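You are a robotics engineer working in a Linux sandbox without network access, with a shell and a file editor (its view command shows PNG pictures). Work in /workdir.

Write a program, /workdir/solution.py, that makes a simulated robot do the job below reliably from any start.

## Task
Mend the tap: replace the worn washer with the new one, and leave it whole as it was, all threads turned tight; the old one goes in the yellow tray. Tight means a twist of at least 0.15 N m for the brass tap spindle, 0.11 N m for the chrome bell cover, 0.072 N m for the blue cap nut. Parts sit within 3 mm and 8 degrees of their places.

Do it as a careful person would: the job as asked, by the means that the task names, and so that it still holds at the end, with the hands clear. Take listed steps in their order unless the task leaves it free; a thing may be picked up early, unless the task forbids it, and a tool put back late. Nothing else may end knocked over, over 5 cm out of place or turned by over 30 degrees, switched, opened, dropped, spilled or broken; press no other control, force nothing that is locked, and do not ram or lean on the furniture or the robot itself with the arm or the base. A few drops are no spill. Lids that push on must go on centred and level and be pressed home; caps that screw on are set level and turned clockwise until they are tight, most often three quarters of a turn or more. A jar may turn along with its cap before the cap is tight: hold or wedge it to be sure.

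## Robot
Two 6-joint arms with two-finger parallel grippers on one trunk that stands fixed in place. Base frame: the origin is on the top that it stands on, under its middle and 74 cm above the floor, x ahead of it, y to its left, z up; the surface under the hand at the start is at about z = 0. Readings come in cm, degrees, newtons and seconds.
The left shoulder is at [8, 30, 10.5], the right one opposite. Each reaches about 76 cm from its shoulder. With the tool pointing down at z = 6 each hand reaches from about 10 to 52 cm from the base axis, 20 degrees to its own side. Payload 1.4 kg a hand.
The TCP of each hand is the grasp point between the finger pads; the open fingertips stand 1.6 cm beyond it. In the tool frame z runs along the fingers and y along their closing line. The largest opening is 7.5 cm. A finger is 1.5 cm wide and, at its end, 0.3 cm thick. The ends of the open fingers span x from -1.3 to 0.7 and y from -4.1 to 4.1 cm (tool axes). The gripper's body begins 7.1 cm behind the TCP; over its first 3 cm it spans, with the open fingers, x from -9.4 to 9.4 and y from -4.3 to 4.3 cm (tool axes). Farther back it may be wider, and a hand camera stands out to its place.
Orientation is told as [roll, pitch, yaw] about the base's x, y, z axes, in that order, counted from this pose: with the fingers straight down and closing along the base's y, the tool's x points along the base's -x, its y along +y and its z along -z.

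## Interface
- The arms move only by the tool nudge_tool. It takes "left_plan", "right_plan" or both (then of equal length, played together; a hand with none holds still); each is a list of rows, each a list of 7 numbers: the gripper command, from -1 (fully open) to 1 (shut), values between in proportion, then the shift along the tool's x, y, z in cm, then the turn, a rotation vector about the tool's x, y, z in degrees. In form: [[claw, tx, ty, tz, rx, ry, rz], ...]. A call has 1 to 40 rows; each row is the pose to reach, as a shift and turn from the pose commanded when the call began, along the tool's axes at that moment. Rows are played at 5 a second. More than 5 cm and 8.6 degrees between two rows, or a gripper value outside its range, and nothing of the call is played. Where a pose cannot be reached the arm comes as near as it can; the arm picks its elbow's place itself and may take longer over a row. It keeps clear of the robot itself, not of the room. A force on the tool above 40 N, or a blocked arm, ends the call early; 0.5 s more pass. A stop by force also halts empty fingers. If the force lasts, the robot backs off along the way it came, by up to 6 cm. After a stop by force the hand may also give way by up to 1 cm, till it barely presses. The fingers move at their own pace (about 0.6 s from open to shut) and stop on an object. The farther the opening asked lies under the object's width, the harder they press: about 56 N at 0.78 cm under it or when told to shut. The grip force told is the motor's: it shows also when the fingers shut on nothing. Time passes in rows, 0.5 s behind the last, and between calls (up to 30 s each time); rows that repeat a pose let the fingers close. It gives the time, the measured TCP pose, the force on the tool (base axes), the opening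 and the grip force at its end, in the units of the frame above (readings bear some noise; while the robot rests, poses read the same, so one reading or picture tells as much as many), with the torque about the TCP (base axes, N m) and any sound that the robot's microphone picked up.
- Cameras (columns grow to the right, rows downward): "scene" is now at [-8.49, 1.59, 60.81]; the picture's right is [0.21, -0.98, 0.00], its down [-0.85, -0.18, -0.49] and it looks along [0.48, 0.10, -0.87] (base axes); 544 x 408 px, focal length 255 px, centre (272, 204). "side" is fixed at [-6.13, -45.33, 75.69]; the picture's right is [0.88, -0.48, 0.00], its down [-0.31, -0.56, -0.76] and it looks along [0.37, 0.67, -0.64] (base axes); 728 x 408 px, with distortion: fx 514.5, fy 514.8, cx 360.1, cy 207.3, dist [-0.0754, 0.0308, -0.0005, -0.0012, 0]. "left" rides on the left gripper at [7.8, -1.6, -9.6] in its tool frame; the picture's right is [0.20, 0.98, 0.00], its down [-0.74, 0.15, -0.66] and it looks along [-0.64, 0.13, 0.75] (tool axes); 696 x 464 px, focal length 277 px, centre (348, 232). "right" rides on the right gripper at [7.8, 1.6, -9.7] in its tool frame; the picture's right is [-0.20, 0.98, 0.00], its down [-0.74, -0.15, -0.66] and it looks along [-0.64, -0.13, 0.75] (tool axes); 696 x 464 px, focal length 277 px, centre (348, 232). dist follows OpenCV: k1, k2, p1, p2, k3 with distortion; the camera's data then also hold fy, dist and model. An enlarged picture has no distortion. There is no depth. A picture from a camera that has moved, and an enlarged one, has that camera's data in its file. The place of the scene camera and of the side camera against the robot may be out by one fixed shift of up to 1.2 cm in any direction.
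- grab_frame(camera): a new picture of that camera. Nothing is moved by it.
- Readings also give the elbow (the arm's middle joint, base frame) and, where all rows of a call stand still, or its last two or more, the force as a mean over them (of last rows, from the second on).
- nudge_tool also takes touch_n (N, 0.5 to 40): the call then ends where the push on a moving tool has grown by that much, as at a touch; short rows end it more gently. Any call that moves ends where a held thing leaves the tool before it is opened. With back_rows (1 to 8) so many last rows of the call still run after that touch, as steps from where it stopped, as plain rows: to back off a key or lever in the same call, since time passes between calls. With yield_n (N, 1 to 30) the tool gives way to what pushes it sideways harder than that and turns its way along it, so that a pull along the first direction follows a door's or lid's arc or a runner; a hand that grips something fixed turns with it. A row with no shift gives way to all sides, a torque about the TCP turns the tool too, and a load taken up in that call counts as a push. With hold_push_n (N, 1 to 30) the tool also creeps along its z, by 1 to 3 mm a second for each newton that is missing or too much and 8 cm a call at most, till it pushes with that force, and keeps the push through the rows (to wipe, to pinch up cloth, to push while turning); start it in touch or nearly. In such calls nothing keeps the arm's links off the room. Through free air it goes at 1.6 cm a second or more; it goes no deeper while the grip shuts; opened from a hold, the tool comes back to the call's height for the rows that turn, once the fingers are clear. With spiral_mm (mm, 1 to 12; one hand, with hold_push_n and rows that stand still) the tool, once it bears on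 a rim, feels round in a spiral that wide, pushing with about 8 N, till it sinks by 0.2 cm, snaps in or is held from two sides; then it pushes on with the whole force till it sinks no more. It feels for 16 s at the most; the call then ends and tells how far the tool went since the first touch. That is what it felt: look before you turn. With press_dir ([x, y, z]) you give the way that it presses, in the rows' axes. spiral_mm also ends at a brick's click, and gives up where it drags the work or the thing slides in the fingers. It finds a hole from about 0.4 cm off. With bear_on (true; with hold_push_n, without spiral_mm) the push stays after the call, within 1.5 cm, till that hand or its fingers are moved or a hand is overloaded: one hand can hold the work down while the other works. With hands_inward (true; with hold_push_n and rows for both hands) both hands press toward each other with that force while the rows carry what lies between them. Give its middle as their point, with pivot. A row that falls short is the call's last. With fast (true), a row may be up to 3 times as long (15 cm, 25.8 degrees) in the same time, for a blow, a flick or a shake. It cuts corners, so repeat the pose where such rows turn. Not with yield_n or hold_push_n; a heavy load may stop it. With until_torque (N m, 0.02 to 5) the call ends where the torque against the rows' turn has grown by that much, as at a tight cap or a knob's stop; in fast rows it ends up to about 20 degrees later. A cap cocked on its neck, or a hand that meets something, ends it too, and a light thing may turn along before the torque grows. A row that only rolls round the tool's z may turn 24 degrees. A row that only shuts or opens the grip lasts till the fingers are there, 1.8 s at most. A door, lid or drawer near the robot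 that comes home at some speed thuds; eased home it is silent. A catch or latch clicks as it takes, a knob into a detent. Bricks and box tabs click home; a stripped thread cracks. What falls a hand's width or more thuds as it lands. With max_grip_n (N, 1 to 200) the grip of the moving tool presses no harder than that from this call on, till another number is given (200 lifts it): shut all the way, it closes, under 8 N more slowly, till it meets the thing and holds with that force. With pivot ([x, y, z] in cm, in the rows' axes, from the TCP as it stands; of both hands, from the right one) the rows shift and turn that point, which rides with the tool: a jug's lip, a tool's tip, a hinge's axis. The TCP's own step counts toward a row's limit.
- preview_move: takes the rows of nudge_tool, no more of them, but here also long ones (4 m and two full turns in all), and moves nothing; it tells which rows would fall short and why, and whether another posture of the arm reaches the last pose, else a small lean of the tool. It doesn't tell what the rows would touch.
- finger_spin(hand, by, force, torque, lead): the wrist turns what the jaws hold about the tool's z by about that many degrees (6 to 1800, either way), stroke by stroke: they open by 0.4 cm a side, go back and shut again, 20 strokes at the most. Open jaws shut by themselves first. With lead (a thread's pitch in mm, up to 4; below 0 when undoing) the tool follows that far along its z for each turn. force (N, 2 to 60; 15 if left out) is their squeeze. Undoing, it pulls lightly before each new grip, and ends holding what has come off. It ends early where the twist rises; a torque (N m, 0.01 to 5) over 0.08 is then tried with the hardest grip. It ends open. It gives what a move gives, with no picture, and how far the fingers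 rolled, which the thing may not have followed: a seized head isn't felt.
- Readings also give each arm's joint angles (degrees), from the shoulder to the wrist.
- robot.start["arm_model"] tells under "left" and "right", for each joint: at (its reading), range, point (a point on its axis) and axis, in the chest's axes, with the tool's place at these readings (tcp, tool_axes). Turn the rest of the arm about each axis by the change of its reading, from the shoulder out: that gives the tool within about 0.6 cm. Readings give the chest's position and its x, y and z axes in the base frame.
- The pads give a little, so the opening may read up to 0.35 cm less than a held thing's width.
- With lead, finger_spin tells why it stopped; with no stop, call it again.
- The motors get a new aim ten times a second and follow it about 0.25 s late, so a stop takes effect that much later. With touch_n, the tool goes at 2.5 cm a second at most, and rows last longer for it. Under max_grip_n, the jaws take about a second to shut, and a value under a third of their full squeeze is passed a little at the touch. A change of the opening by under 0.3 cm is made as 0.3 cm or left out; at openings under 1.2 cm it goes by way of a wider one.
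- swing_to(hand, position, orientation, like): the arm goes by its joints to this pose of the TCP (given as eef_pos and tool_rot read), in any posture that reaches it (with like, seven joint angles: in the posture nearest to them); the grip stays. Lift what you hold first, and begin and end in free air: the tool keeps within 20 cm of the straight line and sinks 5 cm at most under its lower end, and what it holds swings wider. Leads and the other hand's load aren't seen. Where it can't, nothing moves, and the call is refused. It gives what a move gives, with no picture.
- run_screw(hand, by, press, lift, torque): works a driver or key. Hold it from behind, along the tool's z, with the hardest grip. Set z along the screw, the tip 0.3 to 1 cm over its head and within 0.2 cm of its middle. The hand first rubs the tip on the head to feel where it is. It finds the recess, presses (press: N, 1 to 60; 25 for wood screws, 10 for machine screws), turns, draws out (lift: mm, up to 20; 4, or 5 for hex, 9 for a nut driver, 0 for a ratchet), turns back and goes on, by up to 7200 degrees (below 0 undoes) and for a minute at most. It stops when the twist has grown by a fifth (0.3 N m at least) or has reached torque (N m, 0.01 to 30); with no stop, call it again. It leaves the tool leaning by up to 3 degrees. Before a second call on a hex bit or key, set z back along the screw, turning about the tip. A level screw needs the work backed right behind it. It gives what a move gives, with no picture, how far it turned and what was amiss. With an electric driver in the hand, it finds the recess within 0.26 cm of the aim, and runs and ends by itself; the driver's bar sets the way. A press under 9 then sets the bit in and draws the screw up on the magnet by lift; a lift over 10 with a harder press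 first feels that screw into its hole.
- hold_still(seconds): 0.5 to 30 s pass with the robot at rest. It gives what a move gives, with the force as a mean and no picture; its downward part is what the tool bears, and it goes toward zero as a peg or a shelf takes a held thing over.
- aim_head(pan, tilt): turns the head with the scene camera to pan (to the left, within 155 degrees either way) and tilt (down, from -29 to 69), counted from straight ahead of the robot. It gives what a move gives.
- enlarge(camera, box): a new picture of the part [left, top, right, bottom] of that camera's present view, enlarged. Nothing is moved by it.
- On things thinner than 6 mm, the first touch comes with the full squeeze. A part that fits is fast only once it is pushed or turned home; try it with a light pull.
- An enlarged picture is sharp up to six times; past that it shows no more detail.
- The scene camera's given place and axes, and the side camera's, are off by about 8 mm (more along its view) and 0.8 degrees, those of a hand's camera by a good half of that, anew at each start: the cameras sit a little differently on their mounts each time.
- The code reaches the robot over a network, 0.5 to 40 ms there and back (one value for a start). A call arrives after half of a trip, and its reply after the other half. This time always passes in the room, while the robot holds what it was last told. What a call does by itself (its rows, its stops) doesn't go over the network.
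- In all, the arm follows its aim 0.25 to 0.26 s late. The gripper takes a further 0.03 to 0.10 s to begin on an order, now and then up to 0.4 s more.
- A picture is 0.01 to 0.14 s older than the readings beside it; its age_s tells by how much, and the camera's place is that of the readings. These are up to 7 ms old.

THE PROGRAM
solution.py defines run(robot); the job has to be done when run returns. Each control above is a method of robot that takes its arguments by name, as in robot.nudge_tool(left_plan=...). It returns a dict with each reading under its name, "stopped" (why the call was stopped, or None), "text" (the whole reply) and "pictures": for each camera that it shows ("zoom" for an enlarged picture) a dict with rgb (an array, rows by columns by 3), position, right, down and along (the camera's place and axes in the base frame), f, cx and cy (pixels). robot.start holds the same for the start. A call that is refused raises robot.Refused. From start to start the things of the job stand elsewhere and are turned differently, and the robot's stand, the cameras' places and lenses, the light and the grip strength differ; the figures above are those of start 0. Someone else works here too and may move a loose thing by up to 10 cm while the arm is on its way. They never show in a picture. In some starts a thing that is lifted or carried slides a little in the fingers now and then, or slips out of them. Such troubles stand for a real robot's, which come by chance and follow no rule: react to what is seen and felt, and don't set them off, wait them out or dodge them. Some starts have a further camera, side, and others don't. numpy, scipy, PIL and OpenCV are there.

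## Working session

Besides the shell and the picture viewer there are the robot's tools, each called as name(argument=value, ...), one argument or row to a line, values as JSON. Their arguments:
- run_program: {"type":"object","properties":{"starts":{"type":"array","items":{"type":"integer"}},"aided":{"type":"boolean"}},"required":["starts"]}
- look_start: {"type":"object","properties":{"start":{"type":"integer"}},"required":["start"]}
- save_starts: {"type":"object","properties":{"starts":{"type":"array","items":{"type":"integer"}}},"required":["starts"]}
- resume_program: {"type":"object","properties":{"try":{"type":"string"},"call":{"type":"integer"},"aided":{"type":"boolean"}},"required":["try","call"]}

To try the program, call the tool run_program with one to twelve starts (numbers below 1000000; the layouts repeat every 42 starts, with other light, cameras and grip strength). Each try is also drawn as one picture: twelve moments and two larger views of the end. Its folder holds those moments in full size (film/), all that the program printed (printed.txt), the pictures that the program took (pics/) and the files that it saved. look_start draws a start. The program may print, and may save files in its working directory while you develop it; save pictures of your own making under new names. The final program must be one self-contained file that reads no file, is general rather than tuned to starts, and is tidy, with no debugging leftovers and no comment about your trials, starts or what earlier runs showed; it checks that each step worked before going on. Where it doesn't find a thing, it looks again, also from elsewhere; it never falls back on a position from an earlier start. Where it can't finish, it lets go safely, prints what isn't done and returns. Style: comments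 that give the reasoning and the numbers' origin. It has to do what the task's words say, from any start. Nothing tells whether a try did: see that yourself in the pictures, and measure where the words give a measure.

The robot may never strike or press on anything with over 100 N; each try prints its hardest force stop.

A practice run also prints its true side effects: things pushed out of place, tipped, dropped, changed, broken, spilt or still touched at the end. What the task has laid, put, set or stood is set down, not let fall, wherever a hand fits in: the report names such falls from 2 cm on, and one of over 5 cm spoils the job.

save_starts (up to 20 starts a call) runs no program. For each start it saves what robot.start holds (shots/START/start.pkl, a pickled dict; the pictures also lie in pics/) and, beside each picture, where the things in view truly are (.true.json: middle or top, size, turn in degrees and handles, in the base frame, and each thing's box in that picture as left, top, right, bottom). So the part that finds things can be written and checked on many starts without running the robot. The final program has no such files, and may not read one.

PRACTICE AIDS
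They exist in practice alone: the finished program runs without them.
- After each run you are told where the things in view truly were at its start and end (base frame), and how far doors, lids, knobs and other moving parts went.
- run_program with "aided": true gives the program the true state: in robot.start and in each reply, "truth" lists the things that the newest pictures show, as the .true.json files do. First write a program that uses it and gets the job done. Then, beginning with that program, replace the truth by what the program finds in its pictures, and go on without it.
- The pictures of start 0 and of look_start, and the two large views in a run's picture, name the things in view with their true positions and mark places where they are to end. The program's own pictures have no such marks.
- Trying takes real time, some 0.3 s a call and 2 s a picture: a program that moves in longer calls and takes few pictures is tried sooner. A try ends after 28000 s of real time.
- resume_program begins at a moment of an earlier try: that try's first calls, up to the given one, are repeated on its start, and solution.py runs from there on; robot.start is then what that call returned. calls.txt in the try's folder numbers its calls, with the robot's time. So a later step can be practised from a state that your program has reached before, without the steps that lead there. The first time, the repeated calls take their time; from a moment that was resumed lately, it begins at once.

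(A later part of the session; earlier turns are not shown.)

```bash
cd /workdir; cat src/a_geometry.py src/b_shapes.py
```

```text
"""Mends the tap with the left arm: cap nut, handle, bell and spindle come off and wait on the
table, the worn washer goes into the yellow tray, and all is put together again round the new one.

The readings are degrees out, and the parts fit within a millimetre or two. So the arm is first
calibrated against the tap, and every fine move is steered by a picture of the hand camera that shows
both the part and the place where it goes. Units: cm, degrees, N and N m. Poses are 4 x 4 matrices.
"""
from dataclasses import dataclass

import cv2
import numpy as np
from scipy.optimize import least_squares
from scipy.spatial import cKDTree


class Mishap(Exception):
    """A step went wrong; it may be tried again."""


class TapMoved(Mishap):
    """The tap has to be found anew."""


class GiveUp(Exception):
    """The job cannot be finished."""


# ---------------------------------------------------------------------------------------- geometry

Z = np.array([0.0, 0.0, 1.0])
DOWN = np.diag([-1.0, 1.0, -1.0])  # the tool's axes at roll = pitch = yaw = 0


def unit(v):
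    return v / np.maximum(np.linalg.norm(v, axis=-1, keepdims=True), 1e-12)


def wrap(angle, period=360.0):
    return (angle + period / 2) % period - period / 2


def ramp(x, zero, one):
    return np.clip((x - zero) / (one - zero), 0, 1)


def rot(v):
    return cv2.Rodrigues(np.radians(np.asarray(v, float)))[0]


def rotvec(R):
    v = 0.5 * np.array([R[2, 1] - R[1, 2], R[0, 2] - R[2, 0], R[1, 0] - R[0, 1]])
    return unit(v) * np.degrees(np.arctan2(np.linalg.norm(v), 0.5 * (np.trace(R) - 1)))


def from_axes(axes):
    """The rotation nearest to three axes, which come rounded."""
    u, _, vt = np.linalg.svd(np.array(axes, float).T)
    return u @ vt


def heading(yaw):
    return rot(yaw * Z)[:, 0]


def frame(p=(0, 0, 0), R=np.eye(3)):
    T = np.eye(4)
    T[:3, :3], T[:3, 3] = R, p
    return T


def upright(p=(0, 0, 0), yaw=0.0):
    return frame(p, rot(yaw * Z))


def inverse(T):
    return frame(-T[:3, :3].T @ T[:3, 3], T[:3, :3].T)


def apply(T, points):
    return np.asarray(points, float) @ T[:3, :3].T + T[:3, 3]


def raised(T, by):
    return frame(by * Z) @ T


def turned(T, centre, by):
    """T turned about the plumb line through centre."""
    return upright(centre, by) @ frame(-centre) @ T


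def gap(A, B):
    """Shift and turn that take pose B to pose A, in base axes."""
    return np.r_[A[:3, 3] - B[:3, 3], rotvec(A[:3, :3] @ B[:3, :3].T)]


def plus(T, d):
    return frame(T[:3, 3] + d[:3], rot(d[3:]) @ T[:3, :3])


def yaw_of(T):
    return np.degrees(np.arctan2(-T[0, 1], T[1, 1]))


def tilt_of(T):
    return np.degrees(np.arccos(np.clip(T[2, 2], -1, 1)))


def grid(xs, ys, zs):
    return np.stack(np.meshgrid(xs, ys, zs), axis=-1)


# ------------------------------------------------------------------------------------------ shapes
# A solid is a stack of rings of corners: an array of rings x corners x 3.

def lathe(*profile, sides=40, turn=0.0):
    a = np.radians(turn + np.arange(sides) * 360.0 / sides)
    return np.array([np.c_[r * np.cos(a), r * np.sin(a), np.full(sides, z)] for r, z in profile])


def loft(*rings):
    """Stack of rectangles, each (x0, x1, y0, y1, z)."""
    return np.array([[[x0, y0, z], [x1, y0, z], [x1, y1, z], [x0, y1, z]] for x0, x1, y0, y1, z in rings], float)


def block(x0, x1, y0, y1, z0, z1):
    return loft((x0, x1, y0, y1, z0), (x0, x1, y0, y1, z1))


def slab(x0, x1, y0, y1, z0, z1, r):
    """Block with its edges rounded by r."""
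    a = np.radians(np.add.outer([180, 270, 0, 90], [0, 30, 60, 90]))
    x, y = np.array([[x0 + r, x1 - r, x1 - r, x0 + r], [y0 + r, y0 + r, y1 - r, y1 - r]])[:, :, None]
    return np.array([np.c_[(x + s * np.cos(a)).ravel(), (y + s * np.sin(a)).ravel(), np.full(16, z)]
                     for s, z in ((0.4 * r, z0), (r, z0 + 0.6 * r), (r, z1 - 0.6 * r), (0.4 * r, z1))])


def level(solid, yaw, z):
    """The solid with its axis laid level, pointing to yaw, at height z."""
    return apply(frame(z * Z, rot(yaw * Z) @ rot([0, 90, 0])), solid)


def spout(radius, z, straight, bend):
    ring = lathe((radius, 0), sides=24)[0] @ rot([90, 0, 0]).T
    curve = [apply(frame([0, -straight, z - bend], rot([a, 0, 0])), ring + bend * Z) for a in np.linspace(0, 80, 7)]
    return np.array([ring + [0, -1.5, z]] + curve)


def line(colour, r, z, **options):
    return colour, lathe((r, z - 0.001), (r, z + 0.001), **options), 'line'


class Shape:
    """Edges and convex hulls of a thing made of pieces (colour, solid, kind).

    Kinds: 'round' shows its outline only, 'sharp' its creases too; a 'line' is a rim drawn on another piece.
    """

    def __init__(self, *pieces):
        rows, self.hulls = [], []
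        for colour, V, kind in pieces:
            after = np.roll(V, -1, axis=1)
            side = unit(np.cross(after[1:] - V[:-1], V[1:] - after[:-1]))
            middle = V.mean(1, keepdims=True)
            up = unit(np.cross(V - middle, after - middle).sum(1, keepdims=True)).repeat(V.shape[1], axis=1)
            faces = np.concatenate([-up[:1], side, up[-1:]])
            tags = [COLOURS.index(colour), kind == 'line', kind != 'round']
            for edges in ((V, after, faces[:-1], faces[1:]), (V[:-1], V[1:], np.roll(side, 1, axis=1), side)):
                edges = np.concatenate(edges, axis=2).reshape(-1, 12)
                rows.append(np.c_[edges, np.tile(tags, (len(edges), 1))])
            for k in range(0 if kind == 'line' else len(V) - 1):
                normals, corners = np.vstack([side[k], -up[k, 0], up[k + 1, 0]]), V[k:k + 2].reshape(-1, 3)
                centre = corners.mean(0)
                self.hulls.append((normals, (corners @ normals.T).max(0), centre,
                                   np.linalg.norm(corners - centre, axis=1).max()))
        e = np.vstack(rows)
        self.a, self.b, self.n1, self.n2 = e[:, 0:3], e[:, 3:6], e[:, 6:9], e[:, 9:12]
        self.colour, self.line = e[:, 12].astype(int), e[:, 13] > 0
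        self.crease = (e[:, 14] > 0) & ((self.n1 * self.n2).sum(1) < 0.85)
        self.height, self.size = self.a[:, 2].max(), np.ptp(self.a, axis=0).max()
        self.middle = self.height / 2 * Z
        wire = np.vstack([self.a + t * (self.b - self.a) for t in np.linspace(0, 1, 14)])
        self.cloud = wire[np.unique(np.round(wire / 0.4), axis=0, return_index=True)[1]]

    def hides(self, eye, points):
        """Which points have this thing between them and the eye (all in its own frame)."""
        length = np.linalg.norm(eye - points, axis=1)
        ray = (eye - points) / length[:, None]
        hidden = np.zeros(len(points), bool)
        for normals, bounds, centre, radius in self.hulls:
            near = np.flatnonzero(~hidden & (np.linalg.norm(np.cross(centre - points, ray), axis=1) < radius))
            rate, room = ray[near] @ normals.T, bounds - 0.004 - points[near] @ normals.T
            t = room / np.where(np.abs(rate) < 1e-9, 1e-9, rate)
            enter = np.where(rate < 0, t, 0).max(1, initial=0)
            leave = np.minimum(np.where(rate >= 0, t, np.inf).min(1, initial=np.inf), length[near])
            hidden[near] = leave > np.maximum(enter, 0.04)  # a point on the surface doesn't hide itself
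        return hidden

    def edges(self, eye, spacing):
        """Points on the outline and the facing creases, spacing radians apart as seen from the eye."""
        front1, front2 = ((n * (eye - self.a)).sum(1) > 0 for n in (self.n1, self.n2))
        shown = np.flatnonzero((front1 != front2) | (front1 & front2 & self.crease))
        lengths = np.linalg.norm(unit(self.a[shown] - eye) - unit(self.b[shown] - eye), axis=1) / spacing
        ends = np.cumsum(lengths)
        marks = np.arange(0.5, lengths.sum())
        k = np.searchsorted(ends, marks)
        i, t = shown[k], 1 - (ends[k] - marks) / lengths[k]
        self.last = i, t  #D
        along = self.b[i] - self.a[i]
        outline = (front1 != front2)[i] & ~self.line[i]
        return self.a[i] + along * t[:, None], unit(along), self.n1[i] + self.n2[i], outline, self.colour[i]


COLOURS = ['green', 'brass', 'blue', 'red', 'dark', 'chrome']

# The things' sizes, measured by fitting these models to close-up pictures. Each stands on its origin,
# with z along its axis; the holder's origin is on the table under the tap's axis, the spout toward -y.
HOLDER = Shape(
    ('green', slab(-6.98, 6.98, -5.99, 6.47, 0.22, 1.35, 0.19), 'round'),
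    ('green', slab(-2.98, 2.98, 5.31, 6.27, 0.5, 6.58, 0.19), 'round'),
    ('brass', lathe((1.16, 2.82), (1.62, 3.43), (1.95, 5.72)), 'round'),
    ('brass', lathe((2.15, 5.72), (2.15, 6.17), (2.10, 6.22)), 'round'),
    ('brass', lathe((1.77, 6.1), (1.77, 6.89), (1.69, 7.1)), 'round'),
    line('brass', 1.69, 7.1), line('brass', 1.18, 7.1),
    ('brass', spout(0.82, 4.21, 4.15, 1.94), 'round'),
    ('brass', level(lathe((1.03, 1.5), (1.03, 4.87), sides=24), 90, 4.21), 'round'),
    ('brass', level(lathe((2.08, 4.87), (2.08, 5.31), sides=6), 90, 4.21), 'round'))
CAP = Shape(
    ('blue', lathe((0.77, 0), (0.77, 0.25)), 'round'),
    ('blue', lathe((1.01, 0.25), (1.01, 1.08), (0.93, 1.23), (0.86, 1.38), (0.65, 1.52), (0.5, 1.63), (0.1, 1.8)), 'round'))
HANDLE = Shape(
    ('chrome', lathe((1.05, 0), (1.14, 0.09), (1.14, 1.11), (1.05, 1.2)), 'round'),
    line('chrome', 0.54, 1.2, sides=4, turn=45),
    *[('chrome', level(lathe((0.43, 0.9), (0.38, 1.80), (0.55, 2.22), (0.55, 2.59), (0.31, 2.9), sides=16),
                       yaw, 0.6), 'round') for yaw in (0, 90, 180, 270)])
BELL = Shape(
    ('chrome', lathe((2.21, 0), (2.22, 2.34), (1.41, 4.30), (1.08, 4.7)), 'round'),
    line('chrome', 2.22, 2.34), line('chrome', 1.08, 4.7), line('chrome', 0.66, 4.7))
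SPINDLE = Shape(
    ('brass', lathe((0.88, 0), (0.88, 0.64)), 'sharp'),
    ('brass', lathe((1.386, 0.64), (1.386, 2.08), sides=6, turn=30), 'sharp'),
    ('brass', lathe((0.89, 2.08), (0.89, 3.48), (0.56, 3.78), (0.56, 5.68)), 'round'),
    ('brass', lathe((0.19, 6.71), (0.19, 7.52), (0.14, 7.6), sides=24), 'round'))
# The spindle's square is kept apart: the hexagon leaves three choices for its turn.
SQUARE = Shape(
    ('brass', block(-0.37, 0.37, -0.37, 0.37, 5.68, 6.71), 'sharp'))
# The washers' polished stems mirror what is round them, as chrome does.
NEW = Shape(
    ('red', lathe((0.95, 0), (0.95, 0.43)), 'sharp'),
    ('chrome', lathe((0.33, 0.43), (0.33, 3.23), (0.22, 3.35), sides=24), 'round'),
    line('chrome', 0.22, 3.35))
WORN = Shape(
    ('dark', lathe((0.93, 0), (0.93, 0.43)), 'round'),
    ('chrome', lathe((0.33, 0.43), (0.33, 3.23), (0.22, 3.35), sides=24), 'round'),
    line('chrome', 0.22, 3.35))

# A finger in tool axes, its pad at y = 0: (x0, x1, thickness, z) from the root to the tip.
FINGER = [(-4.6, 1.2, 3.6, -7.0), (-3.3, 0.75, 1.62, -3.6), (-2.85, 0.71, 1.11, -2.4), (-2.26, 0.64, 0.73, -1.2),
          (-1.73, 0.66, 0.51, 0.0), (-0.55, 0.68, 0.25, 1.3), (-0.33, 0.54, 0.17, 1.4)]
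FINGERS = [Shape(('dark', loft(*[(x0, x1, min(0, side * t), max(0, side * t), z) for x0, x1, t, z in FINGER]), 'round'))
           for side in (1, -1)]
PALM = Shape(('dark', block(-4, 2.2, -5, 5, -9, -7), 'round'))
ROOTS = Shape(('dark', block(-6, 1.6, -9, 9, -7.5, -3.3), 'round'))  # masks all but the fingers' ends
LINK = Shape(('dark', lathe((5.5, -5), (5.5, 5), sides=8), 'round'))  # a stretch of the arm
# The gripper's body and the camera on its bracket, with a little to spare, for keeping clear of things.
BODY = np.vstack([grid(np.linspace(-9.5, 2.5, 13), np.linspace(-6, 6, 13), [-7, -9.5, -12]).reshape(-1, 3),
                  grid(np.linspace(3, 9.5, 8), np.linspace(-3.5, 2.5, 7), [-7.5, -10]).reshape(-1, 3)])
```

```bash
cd /workdir; cat src/c_vision.py
```

```text
# ------------------------------------------------------------------------------------------ vision

def camera_pose(picture):
    return frame(picture['position'], from_axes([picture[key] for key in ('right', 'down', 'along')]))


def chroma(rgb):
    """Red against green, green against blue, and brightness, as logarithms."""
    logs = np.log(rgb + 8.0)
    return logs[..., 0] - logs[..., 1], logs[..., 1] - logs[..., 2], logs[..., 1]


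def likeness(rgb, colour):
    """From 0 to 1. Each ramp runs from near the beige table's value (0.08, 0.2, 5.2) to the colour's."""
    rg, gb, bright = chroma(rgb)
    if colour == 'green':
        return ramp(rg, -0.02, -0.14) * ramp(gb, -0.12, 0.03)
    if colour in ('brass', 'yellow'):
        return ramp(gb, 0.42, 0.75) * ramp(rg, 0.95, 0.7)
    if colour == 'blue':
        return ramp(gb, -0.05, -0.25)
    if colour == 'red':
        return ramp(rg, 0.65, 0.95) * ramp(gb, 0.9, 0.6)
    if colour == 'dark':
        return ramp(bright, 5.2, 4.4) * ramp(np.abs(rg - 0.05), 0.3, 0.15) * ramp(gb, 0.4, 0.2)
    if colour == 'table':
        return ramp(np.abs(rg - 0.09), 0.1, 0.05) * ramp(np.abs(gb - 0.23), 0.14, 0.08) * ramp(bright, 4.2, 4.5)
    return np.ones_like(rg)  # chrome mirrors anything


class View:
    """A picture with its camera's pose, and the (shape, pose) pairs that may stand in its way."""

    def __init__(self, picture, gains=1.0, pose=None, screens=()):
        self.picture, self.screens = picture, list(screens)
        self.gains = gains  #D
        self.pose = camera_pose(picture) if pose is None else pose
        self.f, self.centre = picture['f'], np.array([picture['cx'], picture['cy']]) - 0.5
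        self.rgb = cv2.GaussianBlur((np.asarray(picture['rgb']) * gains).astype(np.float32), (0, 0), 0.7)
        self.size = np.array(self.rgb.shape[1::-1])

    def project(self, points):
        local = apply(inverse(self.pose), points)
        return local[..., :2] / np.maximum(local[..., 2:], 1e-3) * self.f + self.centre

    def holds(self, uv):
        return np.all((uv > 2) & (uv < self.size - 3), axis=-1)

    def shows(self, points, others=()):
        shown = self.holds(self.project(points))
        for shape, T in self.screens + list(others):
            back = inverse(T)
            shown[shown] = ~shape.hides(apply(back, self.pose[:3, 3]), apply(back, points[shown]))
        return shown

    def colours(self, uv):
        uv = np.clip(uv, -1, self.size).astype(np.float32)
        return cv2.remap(self.rgb, uv[..., 0], uv[..., 1], cv2.INTER_LINEAR, borderMode=cv2.BORDER_REPLICATE)

    def box(self, point, half):
        """The part of the picture that shows half cm round a point; six times is the sharpest."""
        share = np.clip(2 * half * self.f / max(apply(inverse(self.pose), point)[2], 1.0) / self.size[1], 1 / 6, 1)
        corner = np.clip(self.project(point) - self.size * share / 2, 0, self.size * (1 - share))
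        return [int(v) for v in (*corner, *(corner + self.size * share))]

    def from_above(self, centre, half, z, cell, others=()):
        """Map of the level z, true to scale: its points, their colours, and which of them show."""
        steps = np.arange(-half, half, cell)
        points = grid(centre[0] + steps, centre[1] + steps, [z])[:, :, 0]
        return points, self.colours(self.project(points)), self.shows(points, others)

    def balance(self, centre, half):
        """Gains that give the table round centre its usual beige, whatever the light and the camera."""
        _, rgb, shown = self.from_above(centre, half, 0, 0.5)
        rg, gb, bright = chroma(rgb)
        table = shown & (np.abs(rg - 0.08) < 0.12) & (np.abs(gb - 0.21) < 0.09) & (bright > 4.6)
        return np.array([188, 173, 140]) / np.median(rgb[table], axis=0) if table.sum() > 100 else np.ones(3)


def summits(score, apart, count):
    """Indices of the highest local peaks, best first."""
    peaks = np.argwhere((score == cv2.dilate(score, np.ones((apart, apart)))) & (score > 0))
    return [tuple(p) for p in peaks[np.argsort(-score[tuple(peaks.T)])[:count]]]


def find_oblongs(view, colour, size, centre, half):
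    """Flat oblongs of that colour on the table: (score, pose), best first. A whole one scores about 1."""
    cell = 0.4
    points, rgb, shown = view.from_above(centre, half, 1.0, cell)
    votes = ((2 * likeness(rgb, colour) - 1) * shown).astype(np.float32)
    reach = int((np.hypot(*size) / 2 + 3) / cell)
    steps = cell * np.arange(-reach, reach + 1)
    yaws, scores = np.arange(0, 180, 5), []
    for yaw in yaws:
        outside = (np.abs(grid(steps, steps, [0])[:, :, 0] @ rot(yaw * Z))[..., :2] - np.divide(size, 2)).max(-1)
        # The colour inside counts for it, and so does its lack in a 2 cm border.
        kernel = (outside < 0) * 0.7 / (outside < 0).sum()
        border = (outside > 0.5) & (outside < 2.5)
        kernel = (kernel - border * 0.3 / border.sum()).astype(np.float32)
        scores.append(cv2.filter2D(votes, -1, kernel, borderType=cv2.BORDER_CONSTANT))
    best, which = np.max(scores, axis=0), np.argmax(scores, axis=0)
    return [(best[p], upright(points[p] - Z, yaws[which[p]])) for p in summits(best, 21, 2)]


def oddities(view, centre, half, others):
    """Map of what stands out from a plain ground: its points, their colours and how much they do."""
    points, rgb, shown = view.from_above(centre, half, 1.0, 0.2, others)
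    soft = 15 * np.sqrt(np.minimum(rgb, 280))
    ground = cv2.medianBlur(soft.astype(np.uint8), 45)  # 9 cm, more than the longest part
    shown = cv2.erode(shown.astype(np.uint8), np.ones((5, 5)))
    return points, rgb, np.linalg.norm(soft - ground, axis=2) * shown


class Samples:
    """The edge points that a view shows of a group of (shape, place in the group) at pose T."""

    def __init__(self, view, group, T, others, step=4):
        eye, placed, columns = view.pose[:3, 3], [(shape, T @ place) for shape, place in group], []
        for shape, W in placed:
            points, along, outward, outline, colour = shape.edges(apply(inverse(W), eye), step / view.f)
            columns.append(np.c_[apply(W, points), along @ W[:3, :3].T, outward @ W[:3, :3].T, outline, colour])
            columns[-1] = np.c_[columns[-1], shape.last[0], shape.last[1], np.full(len(points), len(columns) - 1)]  #D
        c = np.vstack(columns)
        c = c[view.shows(c[:, :3], placed + list(others))]
        self.ident = c[:, 11:14]  #D
        uv = view.project(c[:, :3])
        tangent, outward = (view.project(c[:, :3] + 0.01 * c[:, k:k + 3]) - uv for k in (3, 6))
        normal = unit(np.c_[tangent[:, 1], -tangent[:, 0]])
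        self.normal = normal * np.where((outward * normal).sum(1, keepdims=True) < 0, -1, 1)
        self.view, self.local = view, apply(inverse(T), c[:, :3])
        self.outline, self.colour = c[:, 9] > 0, c[:, 10].astype(int)

    def strength(self, uv, reach):
        """Along each normal: how strong an edge is there, and how well its inside has the right colour."""
        width = 1 if reach < 10 else 2
        s = np.arange(-reach - 3 * width, reach + 3 * width + 1)
        rgb = self.view.colours(uv[:, None] + s[None, :, None] * self.normal[:, None])
        k = np.arange(3 * width, 3 * width + 2 * reach + 1)

        def both_sides(values, n):
            sums = np.cumsum(np.concatenate([0 * values[:, :1], values], axis=1), axis=1)
            return (sums[:, k] - sums[:, k - n]) / n, (sums[:, k + n + 1] - sums[:, k + 1]) / n
        step = np.linalg.norm(np.subtract(*both_sides(np.sqrt(rgb + 10.0), width)), axis=2)
        step = step / (step + 1.2)  # saturates, so that a glint doesn't outweigh a true edge
        like = np.ones(rgb.shape[:2], np.float32)
        for colour in np.unique(self.colour):
            like[self.colour == colour] = likeness(rgb[self.colour == colour], COLOURS[colour])
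        inside, outside = both_sides(like, 3 * width)
        return step * np.where(self.outline[:, None], 0.1 + 0.5 * inside + 0.9 * np.maximum(inside - outside, 0),
                               0.1 + 0.4 * np.minimum(inside, outside))

    def match(self, T, reach):
        """Gives each point the likeliest edge within reach pixels as its target."""
        uv = self.view.project(apply(T, self.local))
        score, s = self.strength(uv, reach), np.arange(-reach + 1, reach)
        peak = (score[:, 1:-1] >= score[:, :-2]) & (score[:, 1:-1] >= score[:, 2:])
        n, k = np.arange(len(uv)), np.argmax(peak * score[:, 1:-1] * np.exp(-0.5 * (s / (0.8 * reach)) ** 2), axis=1)
        low, top, high = score[n, k], score[n, k + 1], score[n, k + 2]
        offset = s[k] + np.clip(0.5 * (high - low) / np.maximum(2 * top - low - high, 1e-6), -0.5, 0.5)
        self.target = uv + offset[:, None] * self.normal
        self.weight = peak[n, k] * np.maximum(top - 0.1, 0) ** 2 * self.view.holds(self.target)

    def error(self, T):
        return ((self.view.project(apply(T, self.local)) - self.target) * self.normal).sum(-1)

    def shifts(self, T, span, count):
        """The likeliest shifts of the whole outline in the picture, up to span pixels."""
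        pad, uv = span + 5, self.view.project(apply(T, self.local))
        total = np.zeros((2 * span + 1, 2 * span + 1), np.float32)

        def padded(image, blur):
            return np.pad(cv2.GaussianBlur(image.astype(np.float32), (0, 0), blur), pad, 'edge')

        def window(image, at):
            u, v = np.round(at).astype(int) + pad
            return image[v - span:v + span + 1, u - span:u + span + 1]
        for colour in np.unique(self.colour[self.outline]):
            mine = np.flatnonzero(self.outline & (self.colour == colour))
            if COLOURS[colour] == 'chrome':  # only the edges' direction can be relied on
                down, right = np.gradient(padded(np.sqrt(self.view.rgb.mean(2)), 1.0))
                for at, n in zip(uv[mine], self.normal[mine]):
                    a, b = window(right, at), window(down, at)
                    total += 0.5 * (a * n[0] + b * n[1]) ** 2 / (a * a + b * b + 0.01) / np.sqrt(len(mine))
            else:
                like = padded(likeness(self.view.rgb, COLOURS[colour]), 2.0)
                for at, n in zip(uv[mine], self.normal[mine]):
                    total += (window(like, at - 3 * n) - window(like, at + 3 * n)) / np.sqrt(len(mine))
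        total = cv2.GaussianBlur(total, (0, 0), 1.0)
        return [np.array(p[::-1]) - span for p in summits(total - 0.5 * total.max(), 9, count)]


class Guess:
    """A group of shapes thought to be at a pose, give or take sigma: shifts along and turns about the
    axes of the frame `about`. Fitting moves it by x; quality is the share of its edges that are seen."""

    def __init__(self, group, pose, about, sigma, others=()):
        self.group, self.first, self.about, self.others = group, pose, about, others
        self.sigma, self.x, self.quality = np.asarray(sigma, float), np.zeros(6), 0.0

    @property
    def pose(self):
        return self.moved(self.x)

    def moved(self, x):
        return self.about @ frame(x[:3], rot(x[3:])) @ inverse(self.about) @ self.first

    def fit(self, views, reaches=(8, 5, 3, 3)):
        """Draws the edges to those of the pictures, with less and less regard for far ones."""
        self.quality = 0.0
        for reach in reaches:
            sets = [s for s in (Samples(v, self.group, self.pose, self.others) for v in views) if len(s.local) > 5]
            if not sets:
                return self
            for s in sets:
                s.match(self.pose, reach)
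            x0, weight = self.x, np.concatenate([s.weight for s in sets])
            e0, *nudged = (np.concatenate([s.error(T) for s in sets])
                           for T in map(self.moved, x0 + 0.01 * np.eye(7, 6, -1)))
            J = (np.array(nudged) - e0).T / 0.01
            for scale in np.geomspace(0.6 * reach, 0.2 * reach, 6):
                e = e0 + J @ (self.x - x0)
                w = weight / (1 + (e / scale) ** 2) ** 2 / (2 * scale) ** 2
                self.x = self.x - np.linalg.solve(J.T @ (J * w[:, None]) + np.diag(self.sigma ** -2),
                                                  J.T @ (w * e) + self.x / self.sigma ** 2)
        self.quality = np.mean((np.abs(e0 + J @ (self.x - x0)) < 1.6) & (weight > 0.01))
        return self

    def search(self, views, span, count=3):
        """Like fit, from the likeliest places up to span pixels off in the first view."""
        samples = Samples(views[0], self.group, self.first, self.others)
        if len(samples.local) < 6:
            return self

        def spot(x):
            return views[0].project(apply(self.moved(x), samples.local.mean(0)))
        home, tries = spot(np.zeros(6)), []
        J = np.stack([(spot(d) - home) / 0.01 for d in 0.01 * np.eye(6)], axis=1) * self.sigma
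        for shift in samples.shifts(self.first, span, count) or [np.zeros(2)]:
            self.x = np.zeros(6)
            for _ in range(2):
                self.x = self.x + self.sigma * (np.linalg.pinv(J) @ (home + shift - spot(self.x)))
            tries.append((self.fit(views[:1], (16, 12, 8, 5, 3)).quality, self.x))
        self.x = max(tries, key=lambda t: t[0])[1]
        return self.fit(views)


def best(guesses):
    return max(guesses, key=lambda g: g.quality)


def alone(shape):
    return [(shape, np.eye(4))]
```

```bash
cd /workdir; cat src/d_arm.py
```

```text
# --------------------------------------------------------------------------------------------- arm

PAD = np.array([0.1, 0.0, 1.1])  # where things are gripped, in tool axes: just short of the fingertips


def hand_at(point, yaw, lean):
    """The tool's pose with the pads at point and the fingers leaning from the plumb line toward yaw."""
    R = rot(yaw * Z) @ rot([0, -lean, 0]) @ DOWN
    return frame(point - R @ PAD, R)


def between(start, end, step, turn):
    """Poses that lead from start to end, at most step cm and turn degrees apart."""
    d = gap(end, start)
    n = 1 + int(max(np.linalg.norm(d[:3]) / step, np.linalg.norm(d[3:]) / turn))
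    return [plus(start, d * k / n) for k in range(1, n + 1)]


class Chain:
    """The arm's six joints, from the model that the robot gives."""

    def __init__(self, model, chest):
        self.used = [j for j, (low, high) in enumerate(model['range']) if high > low]
        self.zero, self.limits, points, axes = (np.array(model[key], float)[self.used]
                                                for key in ('at', 'range', 'point', 'axis'))
        self.points, self.axes = points + chest, unit(axes)
        self.home = frame(np.add(model['tcp'], chest), from_axes(model['tool_axes']))

    def forward(self, q):
        """The tool's pose, and a point on each joint's axis and its direction."""
        T, points, axes = np.eye(4), [], []
        for axis, point, angle in zip(self.axes, self.points, q - self.zero):
            points.append(apply(T, point))
            axes.append(T[:3, :3] @ axis)
            T = T @ frame(point, rot(axis * angle)) @ frame(-point)
        return T @ self.home, np.array(points), np.array(axes)

    def tool(self, q):
        return self.forward(q)[0]

    def inverse(self, T, q):
        for _ in range(40):
            now, points, axes = self.forward(q)
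            error = gap(T, now)
            if np.abs(error).max() < 1e-4:
                return q
            J = np.c_[np.radians(np.cross(axes, now[:3, 3] - points)), axes].T
            step = np.linalg.solve(J.T @ J + 1e-5 * np.eye(6), J.T @ error)
            q = q + step * min(1.0, 20 / np.abs(step).max())
        return None


class Arm:
    """The left arm. It takes and gives true poses: those of the joints' readings plus their offsets."""

    def __init__(self, robot):
        self.robot, self.reply = robot, robot.start
        self.chain = Chain(robot.start['arm_model']['left'], np.array(robot.start['chest position']))
        self.base = self.chain.points[0] * [1, 1, 0]
        self.offsets, self.sent, self.opening = np.zeros(6), self.read(), self.width()

    def read(self):
        roll, pitch, yaw = self.reply['left_tool_rot']
        return frame(self.reply['left_eef_pos'], rot([0, 0, yaw]) @ rot([0, pitch, 0]) @ rot([roll, 0, 0]) @ DOWN)

    def width(self):
        return self.reply['left_grip_width']

    def twist(self):
        """Torque against a clockwise turn."""
        return self.reply['left_moment'][2]

    def joints(self, told):
        q = np.array(self.reply['left_joint angles'])[self.chain.used]
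        exact = self.chain.inverse(told, q)
        return q if exact is None else exact

    def corrected(self, told):
        return self.chain.tool(self.joints(told) + self.offsets)

    def pose(self):
        return self.corrected(self.read())

    def aim(self):
        return self.corrected(self.sent)

    def bearing(self, point):
        return np.degrees(np.arctan2(*(point - self.base)[1::-1]))

    def radius(self, point):
        return np.linalg.norm((point - self.base)[..., :2], axis=-1)

    def solve(self, T, margin=2.0):
        """The readings for pose T with the elbow up, or None if a joint gets within margin of its stop."""
        q = self.chain.inverse(T, np.array([-self.bearing(T[:3, 3]), 15, 80, 65, 90, 0]))
        low, high = self.chain.limits.T + self.offsets
        return q - self.offsets if q is not None and np.all((q > low + margin) & (q < high - margin)) else None

    def reaches(self, *poses):
        return all(self.solve(T) is not None for T in poses)

    def reachable(self, T):
        """T, tipped outward about the pads as far as the wrist needs: it can't point down when high up."""
        pad = apply(T, PAD)
        for extra in range(0, 60, 2):
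            tipped = frame(pad, rot(extra * heading(self.bearing(pad) - 90))) @ frame(-pad) @ T
            if self.reaches(tipped):
                return tipped
        raise Mishap('a place is out of reach')

    def play(self, poses, opening=None, **options):
        """One row for each pose. Tells whether the torque stop has ended it; any other stop is a mishap."""
        openings = np.broadcast_to(self.opening if opening is None else opening, len(poses))
        rows = []
        for T, width in zip(poses, openings):
            q = self.solve(T, 0.0)
            if q is None:
                raise Mishap('a pose is out of reach')
            order = self.chain.tool(q)
            step = inverse(self.sent) @ order
            rows.append([float(v) for v in (1 - width / 3.75, *step[:3, 3], *rotvec(step[:3, :3]))])
        try:
            self.reply = self.robot.nudge_tool(left_plan=rows, **options)
        except self.robot.Refused as refusal:
            raise Mishap(f'a move was refused: {refusal}')
        self.sent, self.opening, stopped = order, float(openings[-1]), self.reply['stopped']
        if 'short' in self.reply['text']: note('SHORT', self.reply['text'][:300])  #D
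        astray = np.linalg.norm(gap(self.read(), order)[:3]) > 2.0  # the softness gives 1 cm at most
        if stopped or astray:
            self.trim()
            if 'torque' not in (stopped or ''):
                raise Mishap(stopped or 'the hand did not get to its place')
        return bool(stopped)

    def move(self, *goals, step=3.5, opening=None):
        poses = [self.aim()]
        for goal in goals:
            poses += between(poses[-1], goal, step, 7.5)
        poses = poses[1:] + poses[-1:]
        for k in range(0, len(poses), 40):
            self.play(poses[k:k + 40], opening)

    def grip(self, opening, **options):
        self.play([self.aim()] * 2, opening, **options)

    def trim(self):
        """Counts further moves from where the hand is. In free air that cancels its sag."""
        self.sent = self.read()

    def settle(self, goal, tries=2, step=3.5):
        """Goes to goal in free air. Corrections come from above, as a move of 1 mm sticks in the joints."""
        self.move(goal, step=step)
        for _ in range(tries):
            if np.abs(gap(goal, self.pose())[:3]).max() < 0.05:
                break
            self.trim()
            self.play([raised(goal, 0.3), goal, goal])

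    def rise(self, by, step=0.4):
        """Aims so much above the hand's present height, and tells how far the hand went."""
        before, aim = self.pose()[2, 3], self.aim()
        self.move(raised(aim, before + by - aim[2, 3]), step=step)
        return self.pose()[2, 3] - before

    def hand(self, tool, width):
        """(shape, pose) of the fingers and the palm."""
        return [(FINGERS[0], tool @ frame([0, width / 2, 0])), (FINGERS[1], tool @ frame([0, -width / 2, 0])),
                (PALM, tool)]

    def links(self):
        """Rough (shape, pose) of the arm, for what it hides from the scene camera."""
        tool, points, _ = self.chain.forward(self.joints(self.read()) + self.offsets)
        ends = [self.base, *points[1:4], apply(tool, -4 * Z)]
        return [(LINK, frame(a + t * (b - a))) for a, b in zip(ends, ends[1:]) for t in np.linspace(0, 1, 5)]
```

```bash
cd /workdir; cat src/e_world.py
```

```text
# ------------------------------------------------------------------------------------------- world

@dataclass(eq=False)
class Part:
    """Heights are those of the part's underside above the table, but for grip."""
    name: str
    shape: Shape
    colour: str
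    seat: float           # on the whole tap
    grip: float           # where the pads hold it, above its underside
    width: float          # between the pads there
    opening: float        # of the fingers that come for it
    period: float = 0     # turn after which it looks the same; 0 for a round part
    ledges: tuple = ()    # where it may catch on its way onto the tap
    mouth: float = 0      # where its thread starts
    pitch: float = 0
    tight: float = 0
    on_tap: object = None  # its pose in the tap's frame, while it is on there
    pose: object = None    # its pose while it stands or lies loose
    near: object = None    # where to look first when neither is known

    def grip_yaw(self, pose, wanted):
        """The hand's yaw nearest to the wanted one that meets two flats, or goes between the arms."""
        return wanted + wrap(yaw_of(pose) + self.period / 2 - wanted, self.period) if self.period else wanted

    def turns(self, count):
        return self.period * (np.arange(count) - count // 2) / count if self.period else [0.0]


WORK = np.array([30.0, 10.0, 0.0])  # the middle of the table that the left arm reaches
PLATE, TRAY = (14.0, 12.5), (12.0, 10.0)


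class World:
    """What is known of the things, and the ways to find out. Places are in the arm's calibrated frame."""

    def __init__(self, robot):
        self.robot, self.arm = robot, Arm(robot)
        self.cap = Part('cap nut', CAP, 'blue', 13.3, 0.75, 2.0, 3.6, mouth=13.79, pitch=0.08, tight=0.072)
        self.handle = Part('handle', HANDLE, 'chrome', 12.1, 0.75, 2.6, 5.0, 90, (14.0, 12.95))
        self.bell = Part('bell cover', BELL, 'chrome', 6.2, 1.25, 4.3, 6.0, 0, (9.3, 8.4, 7.4), 6.66, 0.15, 0.11)
        self.spindle = Part('spindle', SPINDLE, 'brass', 6.4, 1.6, 2.37, 4.2, 60, (9.0,), 7.02, 0.15, 0.15)
        self.worn = Part('worn washer', WORN, 'dark', 5.55, 2.65, 0.6, 2.6, ledges=(7.0,))
        self.new = Part('new washer', NEW, 'red', 5.55, 2.65, 0.6, 2.6, ledges=(7.0,))
        self.parts = [self.cap, self.handle, self.bell, self.spindle, self.worn, self.new]
        for part in self.parts[:-1]:
            part.on_tap = frame(part.seat * Z)
        self.tap = self.tray = self.square = None  # the square's pose is in the tap's frame
        self.held = self.hold = None  # a part, and its pose in the tool's frame
        self.told_mount = inverse(self.arm.read()) @ camera_pose(robot.start['pictures']['left'])
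        self.mount, self.scene_error = self.told_mount, np.eye(4)
        self.gains = {'scene': View(robot.start['pictures']['scene']).balance(WORK, 18), 'left': 1.0}

    def stack(self, but=None):
        return alone(HOLDER) + [(p.shape, p.on_tap) for p in self.parts if p.on_tap is not None and p is not but]

    def top(self, but=None):
        return max(T[2, 3] + shape.height for shape, T in self.stack(but))

    def axis(self, height):
        return apply(self.tap, height * Z)

    def carried(self):
        return self.arm.pose() @ self.hold

    def foot(self):
        return apply(inverse(self.tap), self.carried()[:3, 3])[2]

    def things(self, but=None):
        """(shape, pose) of all that is known, apart from one part, or from the 'tap' with all on it."""
        found = [(p.shape, p.pose) for p in self.parts if p.pose is not None and p is not but]
        if self.tap is not None and but != 'tap':
            found += [(shape, self.tap @ T) for shape, T in self.stack(but)]
        if self.held not in (None, but):
            found.append((self.held.shape, self.carried()))
        return found

    def clearance(self, tool, opening, part):
        """How near the hand would come to the other things, to the arm's own base or, fingers apart, the table."""
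        body = apply(tool, BODY)
        hand = np.vstack([body] + [apply(T, shape.cloud) for shape, T in self.arm.hand(tool, opening)[:2]])
        others = cKDTree(np.vstack([apply(T, shape.cloud) for shape, T in self.things(part)]))
        return min(others.query(hand)[0].min(), self.arm.radius(body).min() - 6.0, body[:, 2].min() - 0.5)

    def travel(self, goal, opening=None):
        """Up, across at a height that clears the tap and a standing spindle by 2 cm, and down."""
        arm = self.arm
        clear = max(self.top(), SPINDLE.height) + 2.1 + (self.held.grip if self.held else 0)
        start, end = (raised(T, max(0.0, clear - apply(T, PAD)[2])) for T in (arm.aim(), goal))
        arm.move(*map(arm.reachable, [start, *between(start, end, 7, 15), goal]), opening=opening)

    # Pictures.

    def view(self, camera, picture, whole=None):
        arm = self.arm
        if camera == 'scene':
            view = View(picture, self.gains[camera], self.scene_error @ camera_pose(picture), arm.links())
        else:
            tool = arm.corrected(camera_pose(picture) @ inverse(self.told_mount))
            view = View(picture, self.gains[camera], tool @ self.mount, arm.hand(tool, arm.width()))
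        view.camera, view.whole = camera, whole or view
        return view

    def look(self, camera='left'):
        return self.view(camera, self.robot.grab_frame(camera=camera)['pictures'][camera])

    def closer(self, view, point, half):
        reply = self.robot.enlarge(camera=view.camera, box=view.whole.box(point, half))
        return self.view(view.camera, reply['pictures']['zoom'], view.whole)

    def overviews(self, near, cameras=('scene', 'left')):
        """Views of the table round a place: from where the arm is, then from others, so that it hides other parts."""
        arm = self.arm
        for turn in (None, 40, -35, 0, 75, -70):
            if turn is not None:
                bearing = np.clip(arm.bearing(near) + turn, -80, 75)
                self.travel(hand_at(arm.base + 22 * heading(bearing) + 18 * Z, bearing - 0.6 * turn, 10))
            for camera in cameras:
                view = self.look(camera)
                yield self.closer(view, near, 27) if camera == 'scene' else view

    # The tap.

    def find_tap(self, cameras=('scene', 'left')):
        """Looks for the green plate, and tries the tap on it all four ways round."""
        for view in self.overviews(WORK, cameras):
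            for _, plate in find_oblongs(view, 'green', PLATE, WORK, 32):
                close = self.closer(view, plate[:3, 3] + 6 * Z, 12)
                guess = best(Guess(self.stack(), plate @ upright(yaw=turn), plate, [2, 2, 0.01, 0.01, 0.01, 6],
                                   self.things('tap')).search([close], 40, 2) for turn in (0, 90, 180, 270))
                log('find_tap', guess, [close])  #D
                if guess.quality > 0.5:
                    return guess.pose
        raise GiveUp('the tap is nowhere to be seen')

    def see_tap(self, height):
        """Refits the tap. Gives the views: the whole picture, and a close one of that height."""
        wide, first = self.look(), upright(self.tap[:3, 3], yaw_of(self.tap))
        guess = Guess(self.stack(), first, frame(self.axis(8)), [1.5, 1.5, 0.3, 0.5, 0.5, 5], self.things('tap'))
        if guess.search([wide], 25).quality < 0.4:
            log('tap lost', guess, [wide])  #D
            raise TapMoved('the tap is not where it was')
        views = [wide, self.closer(wide, apply(guess.pose, height * Z), 3.5)]
        self.tap = guess.fit(views, (6, 4, 3)).pose
        log('tap', guess, views)  #D
        return views

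    def survey(self):
        """Calibrates the hand camera's mount and the joints' offsets from four views of the tap."""
        arm, seen = self.arm, []
        for back, height, turn in ((6, 18.5, 0), (2, 18, -50), (2, 18, 50), (7, 15, 0)):
            bearing = arm.bearing(self.axis(0))
            self.travel(hand_at(self.axis(height) - back * heading(bearing), bearing + turn, 26), 7.5)
            view = self.look()
            if not seen:
                self.gains['left'] = self.gains['left'] * view.balance(self.axis(0), 13)
                view, tips = self.view('left', view.picture), self.closer(view, apply(arm.pose(), 0.5 * Z), 3.4)
            guess = Guess(self.stack(), self.tap, arm.pose(), [1.2] * 3 + [4] * 3).search([view], 70, 4)
            log('survey', guess, [view])  #D
            if guess.quality < 0.45:
                raise TapMoved('the hand camera does not show the tap')
            seen.append((view, arm.joints(arm.read()), inverse(guess.pose) @ view.pose))
            self.tap = upright(apply(guess.pose, 10 * Z) * [1, 1, 0], yaw_of(guess.pose))
        self.find_fingers([view for view, _, _ in seen] + [tips])

        def misfit(x):  # a view is good to 0.1 cm and 0.35 degrees; the offsets are a few degrees
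            tap = upright([x[6], x[7], 0], x[8])
            return np.concatenate([gap(arm.chain.tool(q + x[:6]), tap @ camera @ inverse(self.mount))
                                   / ([0.1] * 3 + [0.35] * 3) for _, q, camera in seen] + [x[:6] / 2.5])
        found = least_squares(misfit, np.r_[np.zeros(6), self.axis(0)[:2], yaw_of(self.tap)], loss='soft_l1', f_scale=2)
        note('offsets', found.x, 'cost', found.cost)  #D
        if found.cost > 40:
            raise TapMoved('the views of the tap do not agree')
        arm.offsets, self.tap = found.x[:6], upright([*found.x[6:8], 0], found.x[8])

    def find_fingers(self, views):
        """The fingers, 7.5 cm apart, tell where the camera sits on the hand. Its depth is the least sure."""
        views = [View(v.picture, self.gains['left'], self.told_mount, alone(ROOTS)) for v in views]
        fingers, ray = self.arm.hand(np.eye(4), self.arm.width())[:2], unit(PAD - self.told_mount[:3, 3])
        guess = best(Guess(fingers, frame(depth * ray), self.told_mount, [0.35] * 3 + [0.3] * 3)
                     .search(views[k:] + views[:k], 20, 1) for depth in (-1, -0.5, 0, 0.5, 1) for k in (0, 1))
        log('fingers', guess, views)  #D
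        if guess.quality < 0.6:
            raise Mishap('the hand camera does not show the fingertips')
        self.mount = inverse(guess.pose) @ self.told_mount

    # The parts.

    def see_on_tap(self, part, heights):
        """Tells whether the part is on the tap near one of these heights, and if so notes how."""
        last, part.on_tap = part.on_tap, None
        try:
            views = self.see_tap(np.mean(heights) + min(part.shape.height / 2 + 1.5, 2.5) - 1)
        finally:
            part.on_tap = last
        play = 0.1 if part in (self.new, self.worn) else 0.04
        yaw = 0.0 if last is None else yaw_of(last)
        guess = best(Guess(alone(part.shape), self.tap @ upright(z * Z, yaw + turn), frame(self.axis(z)),
                           [play, play, 0.3, 0.5, 0.5, 10 if part.period else 0.01], self.things(part))
                     .fit(views, (12, 8, 5, 3)) for z in heights for turn in part.turns(3))
        log('on tap', guess, views, part)  #D
        if guess.quality > 0.4:
            T = inverse(self.tap) @ guess.pose
            part.on_tap = upright(T[2, 3] * Z, yaw_of(T))
        return guess.quality > 0.4

    def see_held(self, views=None):
        """Refits the held part. It is taken to have slid only if that fits clearly better."""
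        part, pose = self.held, self.carried()
        if views is None:
            wide = self.look()
            views = [wide, self.closer(wide, apply(pose, part.shape.middle), part.shape.size * 0.6 + 0.6)]
        tool = views[0].pose @ inverse(self.mount)
        about, spin = upright(apply(tool, PAD), yaw_of(tool)), 8 if part.period else 0.01

        def attempt(tip, sigma, span):
            start = about @ frame(R=rot([0, tip, 0])) @ inverse(about) @ tool @ self.hold
            return Guess(alone(part.shape), start, about, sigma, self.things(part)).search(views, span)
        guess = attempt(0, [0.4, 0.12, 0.4, 1.0, 1.5, spin], 15)
        if guess.quality < 0.75:
            slid = best(attempt(tip, [0.8, 0.12, 0.8, 2.0, 8.0, spin], 25) for tip in (-15, 0, 15))
            note('slid?', guess.quality, slid.quality, slid.x)  #D
            guess = slid if slid.quality > guess.quality + 0.12 else guess
        log('held', guess, views, part)  #D
        if guess.quality > 0.35:
            self.hold = inverse(tool) @ guess.pose

    def see_loose(self, part):
        """Refits a loose part with the hand camera, and tells how far it was off."""
        wide, tilt = self.look(), 0.7 if tilt_of(part.pose) < 10 else 6
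        guess = Guess(alone(part.shape), part.pose, frame(apply(part.pose, part.grip * Z)),
                      [1.5, 1.5, 0.3, tilt, tilt, 8 if part.period or tilt > 1 else 0.01], self.things(part))
        guess.search([wide], 45)
        close = self.closer(wide, apply(guess.pose, part.shape.middle), part.shape.size * 0.6 + 0.6)
        guess.fit([wide, close])
        log('loose', guess, [wide, close], part)  #D
        if guess.quality < 0.4:
            part.near, part.pose = part.pose[:3, 3], None
            raise Mishap(f'the {part.name} is not where it was')
        part.pose = guess.pose
        return np.linalg.norm(guess.x[:2])

    def find(self, part):
        """Searches the table for a part: what stands out there is enlarged and tried in each way it can rest."""
        near = (WORK if part.near is None else part.near) * [1, 1, 0]
        for view in self.overviews(near):
            for place in self.suspects(view, part, near):
                close = self.closer(view, place + Z, part.shape.size * 0.6 + 2)
                guess = best(Guess(alone(part.shape), pose, frame(place + Z), [1.5, 1.5, 0.3, tilt, tilt, 15],
                                   self.things(part)).search([close], 60, 2) for pose, tilt in rests(part, place))
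                log('find', guess, [close], part)  #D
                if guess.quality > 0.6:
                    part.pose = guess.pose
                    return
        raise GiveUp(f'the {part.name} is nowhere to be seen')

    def suspects(self, view, part, near):
        points, rgb, odd = oddities(view, near, 28, self.things(part))
        like = likeness(rgb, part.colour)
        if part.colour == 'chrome':
            like = 1 - np.max([likeness(rgb, colour) for colour in ('green', 'yellow', 'blue', 'red')], axis=0)
        score = cv2.GaussianBlur((np.minimum(odd, 60) * like).astype(np.float32), (0, 0), part.shape.size)
        score *= np.exp(-0.5 * (np.linalg.norm(points - near, axis=2) / 25) ** 2)
        places = [points[p] * [1, 1, 0] for p in summits(score - 4, 21, 3)]
        note('suspects', part.name, view.camera, np.array(places), [round(float(score[p]), 1) for p in summits(score - 4, 21, 3)])  #D
        # The plate is 1.35 high; elsewhere the floor is the table or a tray's, 0.5 above it.
        on_plate = [np.all(np.abs(apply(inverse(self.tap), p)[:2]) < np.divide(PLATE, 2)) for p in places]
        return [p + (1.35 if high else 0.25) * Z for p, high in zip(places, on_plate)]

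    # Places to put things.

    def find_tray(self):
        for view in self.overviews(WORK + [0, -15, 0]):
            for score, tray in find_oblongs(view, 'yellow', TRAY, WORK + [0, -15, 0], 30):
                note('tray', score, tray[:3, 3], yaw_of(tray))  #D
                if score > 0.6:
                    self.tray = tray
                    return
        raise GiveUp('the yellow tray is nowhere to be seen')

    def free_spots(self):
        """Places with 5 cm of bare table all round, nearest to the tap first. The leaflet stands behind it."""
        tap = self.axis(0)
        for view in self.overviews(tap, ['scene']):
            points, rgb, shown = view.from_above(tap, 36, 0, 0.4, self.things())
            bare = np.pad(shown & (likeness(cv2.medianBlur(rgb, 3), 'table') > 0.5), 1).astype(np.uint8)
            room = 0.4 * cv2.distanceTransform(bare, cv2.DIST_L2, 5)[1:-1, 1:-1]
            radius = self.arm.radius(points)
            spots = points[(room > 5) & (radius > 22) & (radius < 45) & (points[..., 0] < tap[0] + 3)][::9]
            log_map('spots', rgb, bare[1:-1, 1:-1], room > 5)  #D
            yield from sorted(spots, key=lambda p: np.linalg.norm(p - tap))


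def rests(part, place):
    """The poses in which a part may rest with its middle over place, and by how much their tilt is unsure."""
    poses = [(upright(yaw=turn), 0.7) for turn in part.turns(3)]
    for T, tilt in poses:
        points = apply(T, part.shape.cloud)
        yield frame(place - [*apply(T, part.shape.middle)[:2], points[:, 2].min()]) @ T, tilt
```

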